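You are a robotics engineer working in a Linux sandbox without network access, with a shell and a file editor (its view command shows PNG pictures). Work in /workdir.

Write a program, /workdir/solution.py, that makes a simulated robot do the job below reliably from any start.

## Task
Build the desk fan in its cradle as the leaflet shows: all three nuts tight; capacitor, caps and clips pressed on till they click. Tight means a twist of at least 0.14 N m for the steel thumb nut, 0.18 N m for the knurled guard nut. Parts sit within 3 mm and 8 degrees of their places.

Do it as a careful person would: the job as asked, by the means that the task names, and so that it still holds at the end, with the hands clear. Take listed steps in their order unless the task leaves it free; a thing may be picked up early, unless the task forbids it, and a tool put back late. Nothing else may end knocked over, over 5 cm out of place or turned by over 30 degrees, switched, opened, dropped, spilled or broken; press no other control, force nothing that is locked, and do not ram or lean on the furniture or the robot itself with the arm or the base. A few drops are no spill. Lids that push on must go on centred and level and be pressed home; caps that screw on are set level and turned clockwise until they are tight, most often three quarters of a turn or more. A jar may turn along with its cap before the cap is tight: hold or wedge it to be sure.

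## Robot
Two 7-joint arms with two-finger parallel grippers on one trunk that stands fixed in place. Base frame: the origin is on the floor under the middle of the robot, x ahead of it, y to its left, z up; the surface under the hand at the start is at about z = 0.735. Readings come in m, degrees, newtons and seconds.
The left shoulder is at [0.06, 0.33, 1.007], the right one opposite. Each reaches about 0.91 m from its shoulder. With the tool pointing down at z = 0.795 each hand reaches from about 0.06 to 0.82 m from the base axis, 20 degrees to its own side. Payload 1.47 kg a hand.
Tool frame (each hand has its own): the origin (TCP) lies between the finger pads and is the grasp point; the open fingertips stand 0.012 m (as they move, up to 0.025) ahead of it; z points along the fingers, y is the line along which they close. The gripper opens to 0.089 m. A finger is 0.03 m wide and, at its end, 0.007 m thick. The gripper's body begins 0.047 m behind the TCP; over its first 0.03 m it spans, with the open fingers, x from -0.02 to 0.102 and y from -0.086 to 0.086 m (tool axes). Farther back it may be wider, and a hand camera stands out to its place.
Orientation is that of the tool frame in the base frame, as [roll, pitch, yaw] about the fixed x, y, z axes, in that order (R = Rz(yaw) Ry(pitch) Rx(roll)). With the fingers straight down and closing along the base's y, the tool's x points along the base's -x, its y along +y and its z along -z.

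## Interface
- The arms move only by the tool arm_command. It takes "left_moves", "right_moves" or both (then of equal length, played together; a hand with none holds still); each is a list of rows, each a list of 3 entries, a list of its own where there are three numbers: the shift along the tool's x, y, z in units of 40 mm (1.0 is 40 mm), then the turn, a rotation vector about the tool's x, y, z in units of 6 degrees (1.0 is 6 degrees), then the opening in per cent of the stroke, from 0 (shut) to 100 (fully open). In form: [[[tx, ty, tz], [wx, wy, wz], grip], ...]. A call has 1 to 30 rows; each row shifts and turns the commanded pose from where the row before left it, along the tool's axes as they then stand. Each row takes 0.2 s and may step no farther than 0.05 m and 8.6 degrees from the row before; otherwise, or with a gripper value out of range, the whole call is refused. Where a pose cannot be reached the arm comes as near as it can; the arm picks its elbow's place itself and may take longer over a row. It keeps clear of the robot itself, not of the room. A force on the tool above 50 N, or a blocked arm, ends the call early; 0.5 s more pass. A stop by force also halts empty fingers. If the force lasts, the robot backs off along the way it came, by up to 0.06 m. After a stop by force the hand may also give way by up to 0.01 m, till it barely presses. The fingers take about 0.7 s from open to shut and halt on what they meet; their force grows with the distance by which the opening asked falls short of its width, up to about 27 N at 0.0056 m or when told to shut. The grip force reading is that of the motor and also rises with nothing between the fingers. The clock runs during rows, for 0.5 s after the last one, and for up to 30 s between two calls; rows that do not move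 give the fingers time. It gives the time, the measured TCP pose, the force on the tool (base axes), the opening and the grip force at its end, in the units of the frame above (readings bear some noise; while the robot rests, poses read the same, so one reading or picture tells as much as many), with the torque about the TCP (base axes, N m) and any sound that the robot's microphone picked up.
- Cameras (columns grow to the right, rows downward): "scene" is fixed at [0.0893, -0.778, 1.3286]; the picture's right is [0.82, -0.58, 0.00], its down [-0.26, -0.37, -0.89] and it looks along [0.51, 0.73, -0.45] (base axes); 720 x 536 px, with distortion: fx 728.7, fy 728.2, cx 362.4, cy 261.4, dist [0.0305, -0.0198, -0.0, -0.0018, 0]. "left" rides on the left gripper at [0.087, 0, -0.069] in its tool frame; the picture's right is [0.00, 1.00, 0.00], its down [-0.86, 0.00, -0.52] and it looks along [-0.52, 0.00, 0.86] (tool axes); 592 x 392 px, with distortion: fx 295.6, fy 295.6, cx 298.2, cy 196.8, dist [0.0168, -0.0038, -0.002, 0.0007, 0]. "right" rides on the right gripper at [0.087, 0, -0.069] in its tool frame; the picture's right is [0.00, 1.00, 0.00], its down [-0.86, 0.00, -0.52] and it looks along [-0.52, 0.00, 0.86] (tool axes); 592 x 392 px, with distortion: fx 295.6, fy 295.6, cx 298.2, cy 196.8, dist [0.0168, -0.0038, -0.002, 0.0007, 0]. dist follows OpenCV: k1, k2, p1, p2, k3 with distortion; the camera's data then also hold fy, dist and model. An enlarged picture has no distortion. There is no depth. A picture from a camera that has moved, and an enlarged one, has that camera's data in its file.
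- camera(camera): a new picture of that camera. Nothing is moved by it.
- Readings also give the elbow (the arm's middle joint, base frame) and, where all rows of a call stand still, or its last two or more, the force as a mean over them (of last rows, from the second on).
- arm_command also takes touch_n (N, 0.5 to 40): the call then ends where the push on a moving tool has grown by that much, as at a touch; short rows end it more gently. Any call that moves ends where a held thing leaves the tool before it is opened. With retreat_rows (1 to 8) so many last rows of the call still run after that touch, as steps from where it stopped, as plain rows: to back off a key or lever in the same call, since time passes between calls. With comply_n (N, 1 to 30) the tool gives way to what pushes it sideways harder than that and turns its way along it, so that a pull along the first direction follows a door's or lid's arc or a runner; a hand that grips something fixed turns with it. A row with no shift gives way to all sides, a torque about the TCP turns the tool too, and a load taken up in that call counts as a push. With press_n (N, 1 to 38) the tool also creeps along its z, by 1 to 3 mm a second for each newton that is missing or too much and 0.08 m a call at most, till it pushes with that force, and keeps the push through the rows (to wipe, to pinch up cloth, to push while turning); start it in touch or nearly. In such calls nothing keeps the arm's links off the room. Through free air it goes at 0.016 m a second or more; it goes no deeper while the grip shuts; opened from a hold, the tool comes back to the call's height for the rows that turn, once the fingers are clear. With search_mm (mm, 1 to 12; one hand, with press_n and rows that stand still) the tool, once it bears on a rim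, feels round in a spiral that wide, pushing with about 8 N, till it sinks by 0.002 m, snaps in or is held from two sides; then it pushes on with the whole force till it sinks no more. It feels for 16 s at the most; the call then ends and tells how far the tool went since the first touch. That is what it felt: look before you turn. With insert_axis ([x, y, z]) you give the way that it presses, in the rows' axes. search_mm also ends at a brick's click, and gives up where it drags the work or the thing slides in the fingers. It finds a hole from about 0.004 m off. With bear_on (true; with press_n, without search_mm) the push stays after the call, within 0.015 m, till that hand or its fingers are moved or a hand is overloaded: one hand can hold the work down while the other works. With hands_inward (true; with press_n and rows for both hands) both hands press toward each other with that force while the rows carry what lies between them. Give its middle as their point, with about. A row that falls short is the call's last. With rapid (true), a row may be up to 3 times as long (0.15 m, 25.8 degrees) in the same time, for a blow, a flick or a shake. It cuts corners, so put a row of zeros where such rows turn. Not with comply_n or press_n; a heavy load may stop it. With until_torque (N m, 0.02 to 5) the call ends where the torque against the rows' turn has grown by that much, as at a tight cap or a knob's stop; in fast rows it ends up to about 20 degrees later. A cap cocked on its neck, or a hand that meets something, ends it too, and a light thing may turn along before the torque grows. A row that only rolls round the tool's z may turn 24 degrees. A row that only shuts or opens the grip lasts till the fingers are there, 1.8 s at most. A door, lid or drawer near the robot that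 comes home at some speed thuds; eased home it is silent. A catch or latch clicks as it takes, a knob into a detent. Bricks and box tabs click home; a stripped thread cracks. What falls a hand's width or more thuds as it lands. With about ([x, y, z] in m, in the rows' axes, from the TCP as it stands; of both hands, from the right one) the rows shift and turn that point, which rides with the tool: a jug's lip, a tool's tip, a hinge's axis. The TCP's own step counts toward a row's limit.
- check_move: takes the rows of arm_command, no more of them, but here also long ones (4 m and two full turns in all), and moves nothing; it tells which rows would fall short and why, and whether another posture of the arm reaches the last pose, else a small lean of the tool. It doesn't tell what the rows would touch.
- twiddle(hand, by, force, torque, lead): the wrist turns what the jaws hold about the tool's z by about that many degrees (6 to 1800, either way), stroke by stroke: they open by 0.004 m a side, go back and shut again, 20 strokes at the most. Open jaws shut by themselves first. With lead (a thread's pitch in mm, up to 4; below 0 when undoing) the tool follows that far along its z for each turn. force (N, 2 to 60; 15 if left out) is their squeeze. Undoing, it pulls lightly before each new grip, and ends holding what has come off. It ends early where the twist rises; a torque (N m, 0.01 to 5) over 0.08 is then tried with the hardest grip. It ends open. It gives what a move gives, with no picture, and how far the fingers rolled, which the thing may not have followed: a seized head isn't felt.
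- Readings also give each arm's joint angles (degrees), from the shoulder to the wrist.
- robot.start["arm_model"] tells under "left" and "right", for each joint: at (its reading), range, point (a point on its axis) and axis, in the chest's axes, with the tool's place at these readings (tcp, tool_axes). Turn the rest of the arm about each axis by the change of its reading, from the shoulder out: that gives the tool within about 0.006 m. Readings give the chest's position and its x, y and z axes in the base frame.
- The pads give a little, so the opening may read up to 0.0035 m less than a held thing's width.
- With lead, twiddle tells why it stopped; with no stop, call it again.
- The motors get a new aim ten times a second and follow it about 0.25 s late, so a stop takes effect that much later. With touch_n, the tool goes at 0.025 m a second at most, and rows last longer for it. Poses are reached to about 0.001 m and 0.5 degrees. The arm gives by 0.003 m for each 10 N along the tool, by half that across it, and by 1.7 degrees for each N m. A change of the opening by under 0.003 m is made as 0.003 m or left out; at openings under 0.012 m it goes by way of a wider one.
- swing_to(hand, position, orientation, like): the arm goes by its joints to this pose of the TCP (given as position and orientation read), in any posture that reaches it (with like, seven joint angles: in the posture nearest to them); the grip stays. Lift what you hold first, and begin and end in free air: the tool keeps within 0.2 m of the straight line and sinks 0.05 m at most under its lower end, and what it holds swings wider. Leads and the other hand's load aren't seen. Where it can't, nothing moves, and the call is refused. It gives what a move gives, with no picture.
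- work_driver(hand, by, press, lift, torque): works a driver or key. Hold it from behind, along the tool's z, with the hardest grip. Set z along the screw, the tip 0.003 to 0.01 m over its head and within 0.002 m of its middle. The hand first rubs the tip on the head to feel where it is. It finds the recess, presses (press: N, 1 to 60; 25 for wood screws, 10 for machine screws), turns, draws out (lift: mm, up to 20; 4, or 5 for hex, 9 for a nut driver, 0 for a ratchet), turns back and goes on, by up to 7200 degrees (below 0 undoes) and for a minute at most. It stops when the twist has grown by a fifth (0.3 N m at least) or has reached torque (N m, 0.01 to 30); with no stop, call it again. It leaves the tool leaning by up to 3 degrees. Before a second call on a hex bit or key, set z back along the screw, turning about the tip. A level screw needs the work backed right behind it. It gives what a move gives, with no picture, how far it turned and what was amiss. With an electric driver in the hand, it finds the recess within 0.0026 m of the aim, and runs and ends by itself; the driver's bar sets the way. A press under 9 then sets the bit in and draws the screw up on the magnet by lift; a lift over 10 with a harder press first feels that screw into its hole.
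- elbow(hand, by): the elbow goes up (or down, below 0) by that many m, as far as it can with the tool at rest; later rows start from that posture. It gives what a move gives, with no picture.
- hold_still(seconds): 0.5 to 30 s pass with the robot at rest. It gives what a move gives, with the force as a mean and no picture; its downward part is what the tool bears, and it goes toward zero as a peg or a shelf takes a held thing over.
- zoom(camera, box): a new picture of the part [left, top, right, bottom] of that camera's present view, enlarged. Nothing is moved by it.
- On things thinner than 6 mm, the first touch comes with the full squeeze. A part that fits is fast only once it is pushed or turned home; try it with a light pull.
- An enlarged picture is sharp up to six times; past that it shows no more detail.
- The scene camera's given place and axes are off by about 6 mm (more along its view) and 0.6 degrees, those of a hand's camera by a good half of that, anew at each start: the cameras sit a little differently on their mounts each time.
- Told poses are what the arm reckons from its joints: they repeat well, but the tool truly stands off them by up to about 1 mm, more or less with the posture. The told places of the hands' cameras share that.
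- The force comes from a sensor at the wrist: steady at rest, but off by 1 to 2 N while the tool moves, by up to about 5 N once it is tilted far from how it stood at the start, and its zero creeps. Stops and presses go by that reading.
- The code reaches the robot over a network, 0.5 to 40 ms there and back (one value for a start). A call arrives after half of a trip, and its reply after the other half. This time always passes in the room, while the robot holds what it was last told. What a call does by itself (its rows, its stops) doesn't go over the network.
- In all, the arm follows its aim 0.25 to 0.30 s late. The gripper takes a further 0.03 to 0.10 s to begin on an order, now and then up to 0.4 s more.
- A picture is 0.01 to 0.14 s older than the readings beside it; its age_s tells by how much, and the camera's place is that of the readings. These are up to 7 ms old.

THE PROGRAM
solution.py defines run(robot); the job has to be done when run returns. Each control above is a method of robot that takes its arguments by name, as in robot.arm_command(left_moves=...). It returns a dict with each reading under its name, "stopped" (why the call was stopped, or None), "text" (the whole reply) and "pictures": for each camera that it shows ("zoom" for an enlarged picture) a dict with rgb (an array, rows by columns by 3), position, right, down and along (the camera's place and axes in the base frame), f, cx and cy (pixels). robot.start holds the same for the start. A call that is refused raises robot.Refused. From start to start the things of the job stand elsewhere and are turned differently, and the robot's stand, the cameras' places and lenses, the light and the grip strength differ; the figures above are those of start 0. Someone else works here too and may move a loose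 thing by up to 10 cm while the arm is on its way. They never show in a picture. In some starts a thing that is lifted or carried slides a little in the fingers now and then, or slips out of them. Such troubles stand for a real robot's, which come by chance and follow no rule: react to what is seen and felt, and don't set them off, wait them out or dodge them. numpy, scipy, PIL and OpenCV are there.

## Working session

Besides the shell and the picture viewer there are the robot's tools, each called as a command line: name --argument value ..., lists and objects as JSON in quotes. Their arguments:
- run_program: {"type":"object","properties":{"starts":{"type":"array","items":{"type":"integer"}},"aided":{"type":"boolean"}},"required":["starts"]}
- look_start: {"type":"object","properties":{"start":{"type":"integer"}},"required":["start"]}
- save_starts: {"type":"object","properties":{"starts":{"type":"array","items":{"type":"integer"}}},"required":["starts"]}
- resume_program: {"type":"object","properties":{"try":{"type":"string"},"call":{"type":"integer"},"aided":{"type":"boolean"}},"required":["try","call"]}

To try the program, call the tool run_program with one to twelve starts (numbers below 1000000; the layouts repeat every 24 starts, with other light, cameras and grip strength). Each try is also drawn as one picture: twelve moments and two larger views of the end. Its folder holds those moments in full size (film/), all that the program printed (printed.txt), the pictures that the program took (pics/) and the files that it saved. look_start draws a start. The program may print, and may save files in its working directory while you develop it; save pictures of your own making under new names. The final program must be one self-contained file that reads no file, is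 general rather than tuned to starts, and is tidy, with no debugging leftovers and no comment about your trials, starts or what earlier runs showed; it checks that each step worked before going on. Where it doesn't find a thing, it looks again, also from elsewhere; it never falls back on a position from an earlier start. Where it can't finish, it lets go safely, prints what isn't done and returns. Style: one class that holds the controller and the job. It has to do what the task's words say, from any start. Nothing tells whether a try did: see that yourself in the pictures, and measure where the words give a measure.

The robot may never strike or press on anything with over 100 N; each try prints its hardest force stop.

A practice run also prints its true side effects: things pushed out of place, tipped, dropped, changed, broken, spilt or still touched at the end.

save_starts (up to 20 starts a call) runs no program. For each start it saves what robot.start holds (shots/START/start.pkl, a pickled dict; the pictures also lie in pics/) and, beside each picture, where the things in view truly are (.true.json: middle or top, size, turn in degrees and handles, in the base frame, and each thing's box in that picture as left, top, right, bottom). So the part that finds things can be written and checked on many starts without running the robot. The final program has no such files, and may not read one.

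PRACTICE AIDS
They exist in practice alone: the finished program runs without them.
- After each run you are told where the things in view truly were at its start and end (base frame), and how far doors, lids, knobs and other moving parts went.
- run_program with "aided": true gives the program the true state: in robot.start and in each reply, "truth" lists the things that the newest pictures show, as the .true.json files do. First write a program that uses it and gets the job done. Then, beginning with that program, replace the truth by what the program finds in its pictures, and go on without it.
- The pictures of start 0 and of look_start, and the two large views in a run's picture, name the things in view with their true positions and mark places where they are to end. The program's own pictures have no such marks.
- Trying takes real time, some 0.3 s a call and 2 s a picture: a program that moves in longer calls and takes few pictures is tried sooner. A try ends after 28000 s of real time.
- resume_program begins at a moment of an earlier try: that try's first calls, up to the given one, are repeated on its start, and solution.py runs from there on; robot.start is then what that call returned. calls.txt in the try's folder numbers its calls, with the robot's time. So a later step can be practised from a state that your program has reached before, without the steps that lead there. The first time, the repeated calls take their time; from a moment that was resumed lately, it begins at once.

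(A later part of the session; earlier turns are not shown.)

View /tmp/m.png

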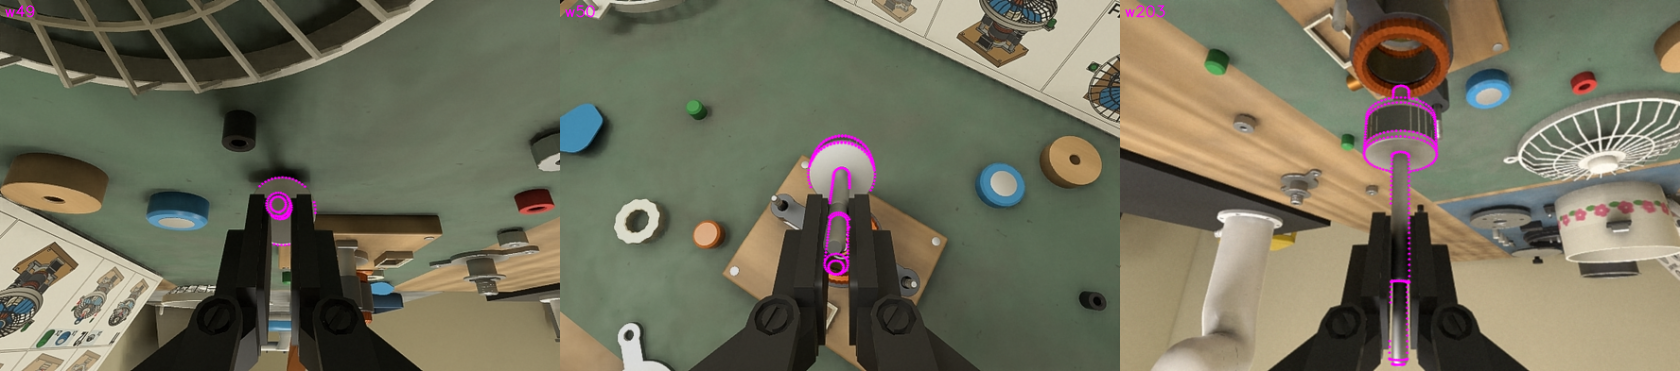

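```bash
cd /workdir; wc -l src/*.py; ls; ls dev; cat dev/mk; cat dev/cfg.json
```

```text
  100 src/a_head.py
  132 src/b_shape.py
  110 src/c_hand.py
  249 src/d_parts.py
  264 src/e_vision.py
  184 src/f_control.py
  205 src/g_look.py
  126 src/h_plan.py
  315 src/i_job.py
 1685 total
__pycache__
dev
leaflet.png
pics
runs
shots
solution.py
src
start0
base.py
cfg.json
cradle1.pkl
ed.py
ev
fit_cradle.py
fit_cradle2.py
fit_parts.py
lg
lib.py
ls
mk
mont.py
off.py
pl.py
t_arm.py
t_survey.py
tail.py
things10.pkl
things11.pkl
things16.pkl
things23.pkl
things4.pkl
things5.pkl
things7.pkl
things8.pkl
x.py
#!/bin/bash
# dev/mk [last] [run-dir checkpoint[:first]] [extra]
cd /workdir; cat src/*.py dev/tail.py > solution.py; python3 -m py_compile solution.py || exit 1
python3 - "$@" <<'P'
import sys,json,re
a=sys.argv[1:]; c={}
if a: c['last']=int(a[0])
if len(a)>2:
    k=a[2].split(':')
    c['ck']=f'/workdir/runs/{a[1]}/ck_{k[0]}.pkl'; c['first']=int(k[-1])
    print(re.findall(f'== checkpoint {k[0]} call.*',open(f'/workdir/runs/{a[1]}/log.txt').read()))
if len(a)>3: c['extra']=a[3]
import os
c.update(json.loads(os.environ.get('CFG','{}')))
json.dump(c,open('/workdir/dev/cfg.json','w'))
P
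{"last": 4, "drop": 0.05, "near": 1, "help": 1, "skip": 1, "spare": "rotor capacitor"}
```

```bash
cd /workdir; cat src/a_head.py src/b_shape.py src/c_hand.py src/d_parts.py
```

```text
"""Builds the desk fan in its cradle with two arms and their hand cameras.

Every part is found by colour, measured by fitting the edges of a small solid model to
enlarged pictures, measured again in the fingers, and set on its seat by feel.
Shapes are written in mm; everything else is in m, degrees and N.
"""
from functools import cache
from itertools import islice, product
from types import SimpleNamespace as Record

import cv2
import numpy as np
from scipy.ndimage import maximum_filter1d
from scipy.spatial import cKDTree
from scipy.spatial.transform import Rotation

MM = 0.001
UP = np.array([0.0, 0.0, 1.0])


# ---------------------------------------------------------------- frames

def frame(position=(0, 0, 0), axes=np.eye(3)):
    """A 4 x 4 pose."""
    pose = np.eye(4)
    pose[:3, :3], pose[:3, 3] = axes, position
    return pose


def turn(vector):
    """The matrix of a rotation vector in degrees."""
    return Rotation.from_rotvec(vector, degrees=True).as_matrix()


def rotation_vector(axes):
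    return Rotation.from_matrix(axes[:3, :3]).as_rotvec(degrees=True)


def upright(position, yaw=0.0):
    return frame(position, turn(yaw * UP))


def inverse(pose):
    return frame(-pose[:3, 3] @ pose[:3, :3], pose[:3, :3].T)


def apply(pose, points):
    return np.asarray(points, float) @ pose[:3, :3].T + pose[:3, 3]


def shifted(pose, by):
    pose = pose.copy()
    pose[..., :3, 3] += by
    return pose


def turned(pose, vector, about):
    """The pose after a turn about a point, both given in the outer frame."""
    spin = turn(vector)
    return frame(about - spin @ about, spin) @ pose


def difference(start, end):
    """The shift (mm) and the turn (degrees) from one pose to another."""
    return np.r_[(end - start)[:3, 3] / MM, rotation_vector(end @ inverse(start))]


def nearest_between(start, end, pose):
    """The pose nearest to a given one on the straight way through two others."""
    way = difference(start, end)
    way *= way @ difference(start, pose) / max(way @ way, 1e-9)
    return frame(start[:3, 3] + way[:3] * MM, turn(way[3:]) @ start[:3, :3])


def wrap(angle, period=360.0):
    return (angle + period / 2) % period - period / 2


def bearing(vector):
    return np.degrees(np.arctan2(vector[..., 1], vector[..., 0]))


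def heading(angle):
    return turn(angle * UP)[:, 0]


def lean(axis, towards=UP):
    """The shortest rotation vector that takes `towards` to `axis`."""
    normal = np.cross(towards, axis)
    size = np.linalg.norm(normal)
    if size < 1e-9:
        return np.zeros(3) if axis @ towards > 0 else np.array([180.0, 0, 0])
    return normal / size * np.degrees(np.arctan2(size, axis @ towards))


def slant(pose):
    """The angle between a pose's z axis and the vertical."""
    return np.degrees(np.arccos(np.clip(pose[2, 2], -1, 1)))


# ---------------------------------------------------------------- solid models

def circle(radius, z, spacing=3.0, at=(0, 0), least=8):
    angle = np.linspace(0, 2 * np.pi, int(least + 2 * np.pi * radius / spacing), endpoint=False)
    return np.c_[at[0] + radius * np.cos(angle), at[1] + radius * np.sin(angle), np.full(len(angle), z)]


def shell(outline, at=(0, 0)):
    """Points on the surface that a (radius, height) outline sweeps."""
    return np.vstack([circle(*place, at=at) for a, b in zip(outline, outline[1:])
                      for place in np.linspace(a, b, int(2 + np.linalg.norm(np.subtract(a, b)) / 4))])


def lathe(outline, bore=0.0, bevel=0.0, at=(0, 0)):
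    """A turned piece from its (radius, height) outline, with a bore bevelled at both ends."""
    low, high = outline[0][1], outline[-1][1]
    rims = list(outline)
    if bore:
        rims += [(bore, high - bevel), (bore, low + bevel)]
        rims += [(bore + bevel, high), (bore + bevel, low)] if bevel else []
    points = np.vstack([circle(*rim, at=at, least=24) for rim in rims])
    tangents = np.cross(UP, points - [*at, 0])
    walls, tubes = [], []
    for (r0, z0), (r1, z1) in zip(outline, outline[1:]):
        if z1 > z0:
            tubes.append((*at, bore, min(r0, r1), z0, z1))
        if z1 - z0 > 2.9 and r0 == r1:
            walls += [(*at, r0, z) for z in np.linspace(z0, z1, int(5.3 + (z1 - z0) / 2.5))[1:-1]]
    return dict(points=points, tangents=tangents / np.linalg.norm(tangents, axis=1, keepdims=True),
                walls=walls, tubes=tubes, skin=shell([(bore, low), *outline, (bore, high)], at))


def hoop(radius, z, at=(0, 0)):
    """A round edge that hides nothing."""
    points = circle(radius, z, at=at, least=24)
    return dict(points=points, tangents=np.cross(UP, points - [*at, 0]) / radius)


def lines(ends):
    """Straight edges that hide nothing."""
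    points, tangents = [], []
    for start, end in ends:
        step = np.subtract(end, start)
        count = int(2.1 + np.linalg.norm(step) / 2.5)
        points.append(start + np.outer((np.arange(count) + 0.5) / count, step))
        tangents.append(np.tile(step / np.linalg.norm(step), (count, 1)))
    return dict(points=np.vstack(points), tangents=np.vstack(tangents))


def rectangle(x0, x1, y0, y1, z):
    corners = [(x0, y0, z), (x1, y0, z), (x1, y1, z), (x0, y1, z)]
    return [(corners[k], corners[k - 1]) for k in range(4)]


def crate(x0, x1, y0, y1, z0, z1, spacing=4.0):
    """Points on the faces of a box."""
    steps = [np.linspace(a, b, int(2 + (b - a) / spacing)) for a, b in ((x0, x1), (y0, y1), (z0, z1))]
    grid = np.stack(np.meshgrid(*steps), -1).reshape(-1, 3)
    return grid[np.any((grid == (x0, y0, z0)) | (grid == (x1, y1, z1)), axis=1)]


def block(x0, x1, y0, y1, z0, z1):
    low, high = (rectangle(x0, x1, y0, y1, z) for z in (z0, z1))
    return dict(lines(low + high + [(a[0], b[0]) for a, b in zip(low, high)]),
                boxes=[(x0, y0, z0, x1, y1, z1)], skin=crate(x0, x1, y0, y1, z0, z1))


def both_ways(x0, x1, *rest):
    return block(x0, x1, *rest), block(-x1, -x0, *rest)


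def solid(*pieces):
    """Joins pieces into one shape in m, without the edges that lie buried in another piece."""
    shape = Record()
    for key, width in (("points", 3), ("tangents", 3), ("walls", 4), ("tubes", 6), ("boxes", 6), ("skin", 3)):
        rows = np.vstack([np.reshape(piece.get(key, []), (-1, width)) for piece in pieces])
        setattr(shape, key, rows if key == "tangents" else rows * MM)
    keep = []
    for piece in (piece for piece in pieces if "points" in piece):
        height = piece["points"][:, 2]
        points = piece["points"] + np.outer(np.sign((height.min() + height.max()) / 2 - height), 0.05 * UP)
        buried = np.zeros(len(points), bool)
        for other in (other for other in pieces if other is not piece):
            for x, y, bore, radius, z0, z1 in other.get("tubes", []):
                out = np.hypot(points[:, 0] - x, points[:, 1] - y)
                buried |= (out > bore + 0.1) & (out < radius - 0.1) & (points[:, 2] > z0) & (points[:, 2] < z1)
            for box in other.get("boxes", []):
                buried |= np.all((points > box[:3]) & (points < box[3:]), axis=1)
        keep.append(~buried)
    keep = np.concatenate(keep)
    shape.points, shape.tangents = shape.points[keep], shape.tangents[keep]
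    shape.middle = np.array([0, 0, shape.skin[:, 2].max() / 2])
    shape.radius = np.linalg.norm(shape.skin - shape.middle, axis=1).max()
    return shape


def hidden(shape, points, eye, shrink=0.15 * MM):
    """Which points the shape hides from the eye, all in the shape's own frame."""
    ray = eye - points
    ray[np.abs(ray) < 1e-9] = 1e-9
    covered = np.zeros(len(points), bool)
    if len(shape.tubes):
        x, y, bore, radius, z0, z1 = shape.tubes.T
        cuts = [(z - points[:, 2:]) / ray[:, 2:] for z in (z0 + shrink, z1 - shrink)]
        enter, leave = np.maximum(np.minimum(*cuts), 0), np.minimum(np.maximum(*cuts), 1)
        px, py, rx, ry = points[:, :1] - x, points[:, 1:2] - y, ray[:, :1], ray[:, 1:2]
        nearest = np.clip(-(px * rx + py * ry) / (rx ** 2 + ry ** 2), enter, leave)
        near, first, last = ((px + t * rx) ** 2 + (py + t * ry) ** 2 for t in (nearest, enter, leave))
        covered |= np.any((leave > enter) & (near < (radius - shrink) ** 2)
                          & (np.maximum(first, last) > (bore + shrink * (bore > 0)) ** 2), axis=1)
    enter, leave = 0.0, 1.0
    for axis in range(3):
        cuts = [(side - points[:, axis, None]) / ray[:, axis, None]
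                for side in (shape.boxes[:, axis] + shrink, shape.boxes[:, axis + 3] - shrink)]
        enter, leave = np.maximum(enter, np.minimum(*cuts)), np.minimum(leave, np.maximum(*cuts))
    return covered | np.any(enter < leave, axis=1)


def edges(shape, eye, thin=1):
    """The edge points that the eye sees and their directions, with the flanks of round pieces."""
    points, tangents = [shape.points], [shape.tangents]
    x, y, radius, z = shape.walls.T
    towards = np.arctan2(eye[1] - y, eye[0] - x)
    spread = np.arccos(np.minimum(radius / np.maximum(np.hypot(eye[0] - x, eye[1] - y), 1e-9), 1))
    for angle in (towards + spread, towards - spread):
        points.append(np.c_[x + radius * np.cos(angle), y + radius * np.sin(angle), z])
        tangents.append(np.tile(UP, (len(z), 1)))
    points, tangents = np.vstack(points)[::thin], np.vstack(tangents)[::thin]
    seen = ~hidden(shape, points, eye)
    return points[seen], tangents[seen]


# ---------------------------------------------------------------- arm and hand

STROKE = 0.0887
WRIST_BACK, WRIST_SIDE, ARM_LENGTH = 0.247, 0.076, 0.642
PAD = 15 * MM
CAMERA = frame((0.08665, 0, -0.0696), turn([0, -31.15, 0]) @ turn(90 * UP))


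def tip_reach(width):
    """How far the fingertips stand ahead of the TCP at an opening."""
    return np.interp(width / MM, [0, 11, 22, 31, 40, 51, 62, 75, 89],
                     [24.6, 25.1, 25.1, 24.8, 24.1, 22.8, 20.7, 17.2, 12.3]) * MM


@cache
def hand_boxes(width):
    """The hand as boxes (low corner, high corner) in the tool frame; the two pads come first."""
    half, tip = width / MM / 2, tip_reach(width) / MM
    finger = [(15, half, half + 7, tip - 40, tip), (9, half + 7, half + 13, tip - 45, tip - 8),
              (15, half, half + 19, -47, tip - 37), (8, half, half + 34, -60, tip - 47),
              (8, half, half + 51, -85, tip - 59)]
    boxes = [(-x, min(s * y0, s * y1), z0, x, max(s * y0, s * y1), z1)
             for x, y0, y1, z0, z1 in finger for s in (-1, 1)]
    boxes += [(-27, -53, -90, 27, 53, -45), (-40, -53, -300, 40, 53, -90), (-57, -16, -121, -27, 16, -81),
              (74, -16, -101, 104, 16, -65), (90, -16, -101, 113, 16, -76), (27, -7, -130, 90, 7, -85)]
    return np.array(boxes) * MM


def finger_shape(width):
    """The fingers as a shape that hides things from the hand's camera."""
    return Record(tubes=[], boxes=hand_boxes(width)[:10] + np.array([-1, -0.4, -1, 1, 0.4, 0.6]) * MM)


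def box_distance(boxes, points):
    """How far the nearest of the points is from each box; zero where one lies inside it."""
    square = sum((line - np.clip(line, boxes[:, axis, None], boxes[:, axis + 3, None])) ** 2
                 for axis, line in enumerate(np.ascontiguousarray(points.T)))
    return np.sqrt(square.min(1, initial=1))


@cache
def hand_skin(width):
    """Points on the hand's surface, in the tool frame."""
    return MM * np.vstack([crate(*box[[0, 3, 1, 4, 2, 5]], 15) for box in hand_boxes(width) / MM])


def tool_axes(azimuth, tilt=0.0):
    """Fingers down with the camera towards the azimuth; a tilt above zero lowers the camera."""
    return turn(azimuth * UP) @ np.diag([1.0, -1.0, -1.0]) @ turn([0, -tilt, 0])


def facing(point, azimuth, tilt, distance):
    """The tool pose from which the hand's camera looks at a point."""
    axes = tool_axes(azimuth, tilt)
    return frame(point - axes @ apply(CAMERA, distance * UP), axes)


def attitude(tool):
    """A tool's lean from straight down and its azimuth with that lean taken out."""
    swing = lean(tool[:3, 2], -UP)
    return swing, bearing(turn(-swing) @ tool[:3, 0])


def wrist_line(shoulder, tool):
    return tool[..., :3, 3] - WRIST_BACK * tool[..., :3, 2] - shoulder


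def stretch(shoulder, tool):
    """How long upper arm and forearm have to be together for a tool pose."""
    line = wrist_line(shoulder, tool)
    along = np.sum(line * tool[..., :3, 2], axis=-1)
    return np.hypot(along, np.sqrt(np.sum(line ** 2, axis=-1) - along ** 2) - WRIST_SIDE)


def wrist_turn(shoulder, tool):
    """About how far the last joint stands from the middle of its range."""
    return wrap(attitude(tool)[1] - bearing(wrist_line(shoulder, tool)))


def chain(model, angles):
    """Tool pose, joint points and joint axes in the chest frame."""
    pose, points, axes = np.eye(4), [], []
    for point, axis, angle in zip(np.array(model["point"]), np.array(model["axis"]), angles - model["at"]):
        points.append(apply(pose, point))
        axes.append(pose[:3, :3] @ axis)
        spin = cv2.Rodrigues(np.radians(angle) * axis / np.linalg.norm(axis))[0]
        pose = pose @ frame(point - spin @ point, spin)
    return pose @ frame(model["tcp"], np.transpose(model["tool_axes"])), np.array(points), np.array(axes)


def solve_arm(model, goal):
    """Joint angles with the elbow up for a tool pose in the chest frame, or None."""
    shoulder, sense = np.array(model["point"][0]), np.sign(model["axis"][0][2])
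    angles = np.array([sense * bearing(wrist_line(shoulder, goal)), 20, 0, 105, 0, 55,
                       -sense * wrist_turn(shoulder, goal)])
    free = [0, 1, 3, 4, 5, 6]
    for _ in range(50):
        pose, points, axes = chain(model, angles)
        error = np.r_[goal[:3, 3] - pose[:3, 3], 0.3 * np.radians(rotation_vector(goal @ inverse(pose)))]
        if np.linalg.norm(error) < 0.5 * MM:
            low, high = np.transpose(model["range"])
            return angles if np.all((angles > low + 8) & (angles < high - 8)) else None
        jacobian = np.c_[np.cross(axes, pose[:3, 3] - points), 0.3 * axes].T[:, free]
        step = np.degrees(jacobian.T @ np.linalg.solve(jacobian @ jacobian.T + 1e-4 * np.eye(6), error))
        angles[free] += step * min(1, 15 / np.abs(step).max())
    return None




# ---------------------------------------------------------------- the parts

def tube(radius, height, bore, bevel=0.75):
    return solid(lathe([(radius, 0), (radius, height)], bore, bevel))


def cap(radius, shoulder, top_radius, height, bore, *more):
    return solid(lathe([(radius, 0), (radius, shoulder), (top_radius, height)]), hoop(bore, 0), *more)


def cradle_shape():
    studs = [lathe([(5.8, 21.7), (5.8, 41.3), (2.4, 41.3), (2.4, 85.4), (1.4, 87.9)], at=(x, 0)) for x in (-48, 48)]
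    screws = [hoop(3.1, 17.1, (x, y)) for x in (-62, 62) for y in (-42, 58)]
    return solid(lathe([(27.7, 16), (27.7, 21.9)]), block(-55.6, 55.6, -7.5, 7.5, 16, 21.7),
                 lathe([(9.5, 21.9), (9.5, 27.3), (8.1, 28.1)]), block(-20.1, 20.1, 38.9, 61.1, 16, 22.5),
                 *studs, *screws, dict(skin=crate(-70, 70, -50, 65, 0, 16), boxes=[(-70, -50, 0, 70, 65, 15.9)]))


def stator_shape():
    body = lathe([(23.7, 0), (25.4, 2), (25.4, 8), (27.9, 8), (27.9, 28), (25.4, 28), (25.4, 34), (23.7, 36)], 20.6)
    ears = [lathe([(8.3, 8), (8.3, 28)], 2.9, 0.8, (x, 0)) for x in (-48, 48)]
    return solid(body, *ears, *both_ways(26, 44, -6.9, 6.9, 8, 28))


def rotor_shape():
    return solid(lathe([(4, 0), (4, 12), (6, 12), (6, 18), (16.7, 18), (16.7, 20.8), (16.7, 35.5), (16.7, 38.3),
                        (3.9, 38.3), (3.9, 93.3), (3.1, 93.3), (3.1, 118.5), (2, 120)]))


def bell_shape():
    body = lathe([(27.9, 0), (27.9, 5), (12.8, 5), (12.8, 21), (19.6, 21), (19.6, 24), (9, 24), (9, 37.8),
                  (8, 39.3)], 4.2, 0.5)
    ears = [lathe([(8.3, 0), (8.3, 5)], 3.4, 0.6, (x, 0)) for x in (-48, 48)]
    return solid(body, *ears, *both_ways(26, 44, -6.9, 6.9, 0, 5), block(-13.4, 13.4, -6, 6, 24, 26))


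def rear_guard_shape():
    pins = [lathe([(2.8, 28.9), (2.8, 42.4), (1.8, 44.4)], at=(x, 0)) for x in (-96, 96)]
    plate = lines(rectangle(-25.1, 25.1, -23.1, 23.1, 2.4) + rectangle(-13.65, 13.65, -9.43, 9.43, 2.4))
    return solid(lathe([(85.4, 17.4), (85.4, 29)], 81.8), plate, *pins, *both_ways(84, 105, -9, 9, 26, 28.9),
                 dict(skin=shell([(10, 0), (25, 0), (50, 4), (74, 11), (83, 19)])))


def front_guard_shape():
    ears = [lathe([(9, 0), (9, 2.7)], 3.5, 0.5, (x, 0)) for x in (-96.2, 96.2)]
    knob = lathe([(23.2, 25.5), (23.2, 28), (13.1, 28), (13.1, 37.2), (12, 38.7)])
    return solid(lathe([(85.9, 0), (85.9, 9)], 82.2), knob, *ears,
                 dict(skin=shell([(23, 28), (47, 25.5), (74, 18), (84, 9)])))


def propeller_shape():
    outline = np.array([(12, -8.5), (49.5, -28.3), (60, -24.6), (70, -4), (70, 4), (60, 24.6), (49.5, 28.5), (12, 8.5)])
    outline = np.c_[outline, 8.8 - 0.225 * outline[:, 1]]
    inside = np.vstack([(1 - t) * outline[[0, -1]].mean(0) + t * lines(zip(outline, outline[1:]))["points"]
                        for t in np.linspace(0.1, 1, 10)])
    blades = [dict(lines(zip(blade, blade[1:])), skin=inside @ spin.T)
              for spin in (turn(angle * UP) for angle in (0, 120, 240)) for blade in [outline @ spin.T]]
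    return solid(lathe([(13.9, 0), (13.9, 18)], 3.1, 0.5), *blades)


STANDING, LYING, UPSIDE_DOWN = (0, 0, 0), (0, 90, 0), (0, 180, 0)


def resting(kind, table, tipped):
    """The pose of a part that lies on the table after a turn."""
    axes = turn(tipped)
    return frame((table - (kind.shape.skin @ axes.T)[:, 2].min()) * UP, axes)


def loose(kind, pose, score):
    """A part that has been seen; it is `ready` once a way from there to its seat is known."""
    return Record(kind=kind, pose=pose, score=score, seated=False, ready=False)


def distinct(sightings):
    """The best of the sightings at each place, the best first."""
    found = []
    for thing in sorted(sightings, key=lambda thing: -thing.score):
        if all(np.linalg.norm(centre(other) - centre(thing)) > 1.3 * thing.kind.shape.radius for other in found):
            found.append(thing)
    return found


def centre(thing):
    return apply(thing.pose, thing.kind.shape.middle)


def underside(thing):
    return apply(thing.pose, thing.kind.shape.skin)[:, 2].min()


def kind(name, shape, colour, spot, period=0, width=0, band=(0, 0), stem=(), **more):
    """A sort of part, which repeats every `period` degrees round its axis.

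    Its colour shows on the circle `spot` (radius, height) and at the heights `stem` on its axis.
    It is pinched where it is `width` wide, on the `band` of heights, with the fingertips at the band's foot.
    """
    spot = MM * (circle(*spot, spacing=8, least=12) if len(spot) == 2 else spot)
    usual = dict(out=0.0, yaws=range(0, 360, 15), tilt=25, count=1, rests=[STANDING])
    return Record(name=name, shape=shape, colour=colour, spot=spot, period=period,
                  trace=np.vstack([spot, np.outer(stem, MM * UP)]),
                  width=width * MM, band=np.multiply(band, MM), **{**usual, **more})


COLOURS = dict(  # hue (degrees), saturation, value
    steel=((0, 360), (0, 0.2), (0.3, 1)), white=((0, 360), (0, 0.24), (0.55, 1)), black=((0, 360), (0, 0.35), (0, 0.58)),
    grey=((0, 360), (0, 0.25), (0.15, 1)),
    red=((340, 372), (0.4, 1), (0.25, 1)), orange=((12, 38), (0.45, 1), (0.3, 1)), bronze=((17, 47), (0.4, 1), (0.15, 1)),
    wood=((22, 48), (0.2, 0.65), (0.4, 1)), yellow=((43, 66), (0.45, 1), (0.35, 1)),
    green=((95, 150), (0.3, 1), (0.2, 1)), blue=((185, 220), (0.22, 1), (0.4, 1)))

CRADLE = kind("cradle", cradle_shape(), "steel", (19, 21.9), 360)
STAND = kind("wooden stand", tube(22, 16, 4.3, 0), "wood", (14, 16))
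BUSH = kind("bronze bush", tube(7, 12, 4.3), "bronze", (5.8, 11.5), 0, 14, (7.3, 12))
RING = kind("oil wick ring", tube(17, 8, 10.9, 0), "yellow", (14, 7), 0, 34, (1.5, 8))
STATOR = kind("stator", stator_shape(), "orange", (23, 35), 180, 55.8, (11, 28))
ROTOR = kind("rotor", rotor_shape(), "grey", (9, 29), 0, 7.6, (66, 92), stem=range(45, 116, 5),
             tilt=61, rests=[STANDING, LYING])
COLLAR = kind("thrust collar", tube(9, 10, 4.25), "red", (7, 9), 0, 18, (1.5, 10))
SLEEVE = kind("spacer sleeve", tube(6.3, 12, 3), "black", (4.5, 9), 0, 12.6, (2, 12), count=2)
BELL = kind("end bell", bell_shape(), "steel", (16.5, 23), 180, 18, (27.5, 38))
NUT = kind("thumb nut", solid(lathe([(6, 0), (6, 3), (9.8, 3), (9.8, 12)], 2.9, 0.75)), "steel", (6.7, 11), 0,
           20, (2, 12), tilt=12, count=2)
CAPACITOR = kind("capacitor", solid(block(-17, 17, -8, 8, 0, 26)), "black", crate(-12, 12, -4, 4, 5, 21, 9), 180, 34, (10, 26),
                 yaws=(90, 270), rests=[(90, 0, 0), STANDING])
REAR_GUARD = kind("rear guard", rear_guard_shape(), "white", (19.5, 2), 180, 5, (21, 29), out=83 * MM)
GUARD_NUT = kind("guard nut", tube(17.6, 11, 9.4), "white", (13.5, 10), 0, 36, (2, 11), tilt=12)
PROPELLER = kind("propeller", propeller_shape(), "blue", (9, 16), 120, 28, (12.8, 18))
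SPINNER = kind("spinner cap", cap(11, 12.5, 9, 14.7, 3.2), "orange", (6, 10), 0, 22, (3, 12.5))
FRONT_GUARD = kind("front guard", front_guard_shape(), "white", (17, 27), 180, 26.2, (29.5, 37.5))
CLIP = kind("guard clip", cap(7.1, 13.4, 5.5, 15.8, 3), "green", (4, 11), 0, 14.2, (4, 13.4), count=2)
BADGE = kind("badge cap", cap(19, 12, 17, 14, 13.3, hoop(11, 14.3)), "blue", (15.5, 12), 0, 38, (2.5, 12))
LOOSE = [REAR_GUARD, FRONT_GUARD, PROPELLER, STATOR, BELL, STAND, BADGE, GUARD_NUT, RING, SPINNER, COLLAR, CLIP,
         ROTOR, BUSH, NUT, CAPACITOR, SLEEVE]


def step(kind, seat, entry, yaw=0, host=CRADLE, release=None, finish=None):
    """One part's place in the cradle. Its base meets its peg or hole on `host` at the height `entry`."""
    return Record(kind=kind, seat=upright(np.multiply(seat, MM), yaw), entry=entry * MM, host=host,
                  release=(release or seat[2]) * MM, finish=finish)


JOB = [
    step(BUSH, (0, 0, 21.5), 28),
    step(RING, (0, 0, 21.5), 34),
    step(STATOR, (0, 0, 32.3), 80),
    step(ROTOR, (0, 0, 21.5), 69),
    step(COLLAR, (0, 0, 60), 142, host=ROTOR, release=73),
    step(SLEEVE, (48, 0, 60.3), 88),
    step(SLEEVE, (-48, 0, 60.3), 88),
    step(BELL, (0, 0, 72.3), 142, host=ROTOR),
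    step(NUT, (48, 0, 77.3), 88, release=82, finish=0.14),
    step(NUT, (-48, 0, 77.3), 88, release=82, finish=0.14),
    step(CAPACITOR, (0, 50, 16), 23, release=18, finish="click"),
    step(REAR_GUARD, (0, 0, 96), 142),
    step(GUARD_NUT, (0, 0, 98.5), 142, release=106, finish=0.18),
    step(PROPELLER, (0, 0, 113), 142, yaw=180, host=ROTOR),
    step(SPINNER, (0, 0, 131.7), 142, host=PROPELLER, release=134, finish="click"),
    step(FRONT_GUARD, (0, 0, 125.3), 150, host=REAR_GUARD),
    step(CLIP, (96, 0, 128), 141, host=REAR_GUARD, release=130.5, finish="click"),
    step(CLIP, (-96, 0, 128), 141, host=REAR_GUARD, release=130.5, finish="click"),
    step(BADGE, (0, 0, 153.3), 164, host=FRONT_GUARD, release=156, finish="click"),
]

BOARD = np.array([-70, -50, 0, 70, 65, 16]) * MM

# Room kept free of the hands, in the cradle's frame: the leaflet behind it and the neighbours' things at both sides.
LEAFLET = crate(-215, 215, 0, 0, 0, 290, 10) @ turn([18, 0, 0]).T + [0, -203, 0]
NEIGHBOURS = [(-620, -425, -220, -5, 0, 140), (-620, -440, -5, 150, 0, 40), (412, 640, -20, 210, 0, 30)]
KEEP_OUT = MM * np.vstack([LEAFLET] + [crate(*box, 10) for box in NEIGHBOURS])


def fouls(kind, grip, width, opening):
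    """Whether the hand would meet the part elsewhere than with its pads."""
    skin = apply(inverse(grip), kind.shape.skin)
    return (box_distance(hand_boxes(min(opening, width + 2.5 * MM)), skin).min() == 0
            or box_distance(hand_boxes(opening), skin).min() < 0.3 * MM
            or box_distance(hand_boxes(width)[10:], skin).min() < 3 * MM)


def upended(kind):
    """The half turn that puts a part upside down in its own place."""
    return turned(np.eye(4), UPSIDE_DOWN, kind.shape.middle)


def among(thing, *things):
    return any(thing is other for other in things)


def reversible(kind):
    """Whether a part looks the same upside down."""
    return among(kind, BUSH, RING, STATOR, COLLAR, SLEEVE, CAPACITOR, GUARD_NUT)


def tumbles(kind):
    """The ways in which a part may rest on the bench after a fall."""
    if among(kind, NUT, SPINNER, CLIP, BADGE):
        return [STANDING, LYING, UPSIDE_DOWN]
    if among(kind, BUSH, COLLAR, SLEEVE, GUARD_NUT):
        return [STANDING, LYING]
    return kind.rests + [LYING] * (kind is CAPACITOR)


def attitudes(kind):
    """Turns that cover the ways in which a part may lie on other things."""
    pace = 30 if kind.shape.radius < 0.025 else 15
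    most = 45 if kind.shape.radius > 0.065 else 90 if reversible(kind) or kind is ROTOR else 180
    return [turn(tilt * heading(side)) @ turn(yaw * UP) for tilt in range(0, most + 1, pace)
            for side in np.linspace(0, 360, int(1 + 359 * np.sin(np.radians(tilt)) / pace), endpoint=False)
            for yaw in range(0, kind.period or 1, 30)]


def holds(kind, final, tipped):
    """Where a part can be pinched: each hold's frame in the part, width, band of heights, tilts and cost.

    Only the first does for the final place. A part that is `tipped` over may be taken from its base or by its ends.
    """
    tilts = [tilt for tilt in range(-96, 97, 12) if not final or abs(tilt) <= kind.tilt]
    across, height = 2 * kind.shape.skin[:, 0].max(), 2 * kind.shape.middle[2]
    found = [(np.eye(4), kind.width, kind.band, tilts, 0)]
    if final:
        return found
    if kind is ROTOR:
        return found + [(frame(0.028 * UP, turn(rest)), across, (-0.01, 0.01), tilts, -3) for rest in (STANDING, UPSIDE_DOWN)]
    if kind is CAPACITOR:
        found.append((upright((0, 0, 0), 90), 16 * MM, kind.band, tilts, 2))
    if tipped:
        found += [(upended(kind) @ place, *rest) for place, *rest in found]
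    if tipped and LYING in tumbles(kind):
        found += [(frame(kind.shape.middle, turn([side, 0, 0])), height, (2 * MM - across / 2, across / 2),
                   tilts if kind.period else [0], 3) for side in (-90, 90)]
    return found


def pinches(kind, final, tipped):
    """Ways to pinch a part, the soundest first. Each has tool poses in the part's frame, one for each side."""
    ways, spins = [], np.array([upright((0, 0, 0), yaw) for yaw in kind.yaws])
    for place, width, (low, high), tilts, usual in holds(kind, final, tipped):
        floors = [low] + ([] if final or low > 0.011 else [1.5 * MM, -4 * MM, -9 * MM])
        for tilt, offset, floor, out in product(tilts, (0, -4, 4, -8, 8, -12, 12), floors, {kind.out, -kind.out}):
            axes, tip = tool_axes(0, tilt), tip_reach(width)
            grip = frame((offset * MM, out, floor + PAD * abs(axes[2, 0])) - tip * axes[:, 2], axes)
            line = apply(inverse(grip), np.outer(np.arange(max(floor, min(low, 0)), high, 0.5 * MM), UP))
            contact = np.sum((np.abs(line[:, 0]) < PAD - 3.5 * MM + 2 * MM * (not final)) & (line[:, 2] < tip)) / 2
            if contact >= 3:
                cost = usual + abs(tilt) / 12 + abs(offset) / 6 + 8 / contact + (floor != low)
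                ways.append(Record(cost=cost, tilt=tilt, offset=offset, floor=floor, width=width,
                                   grips=spins @ place @ grip))
    return sorted(ways, key=lambda way: way.cost)
```

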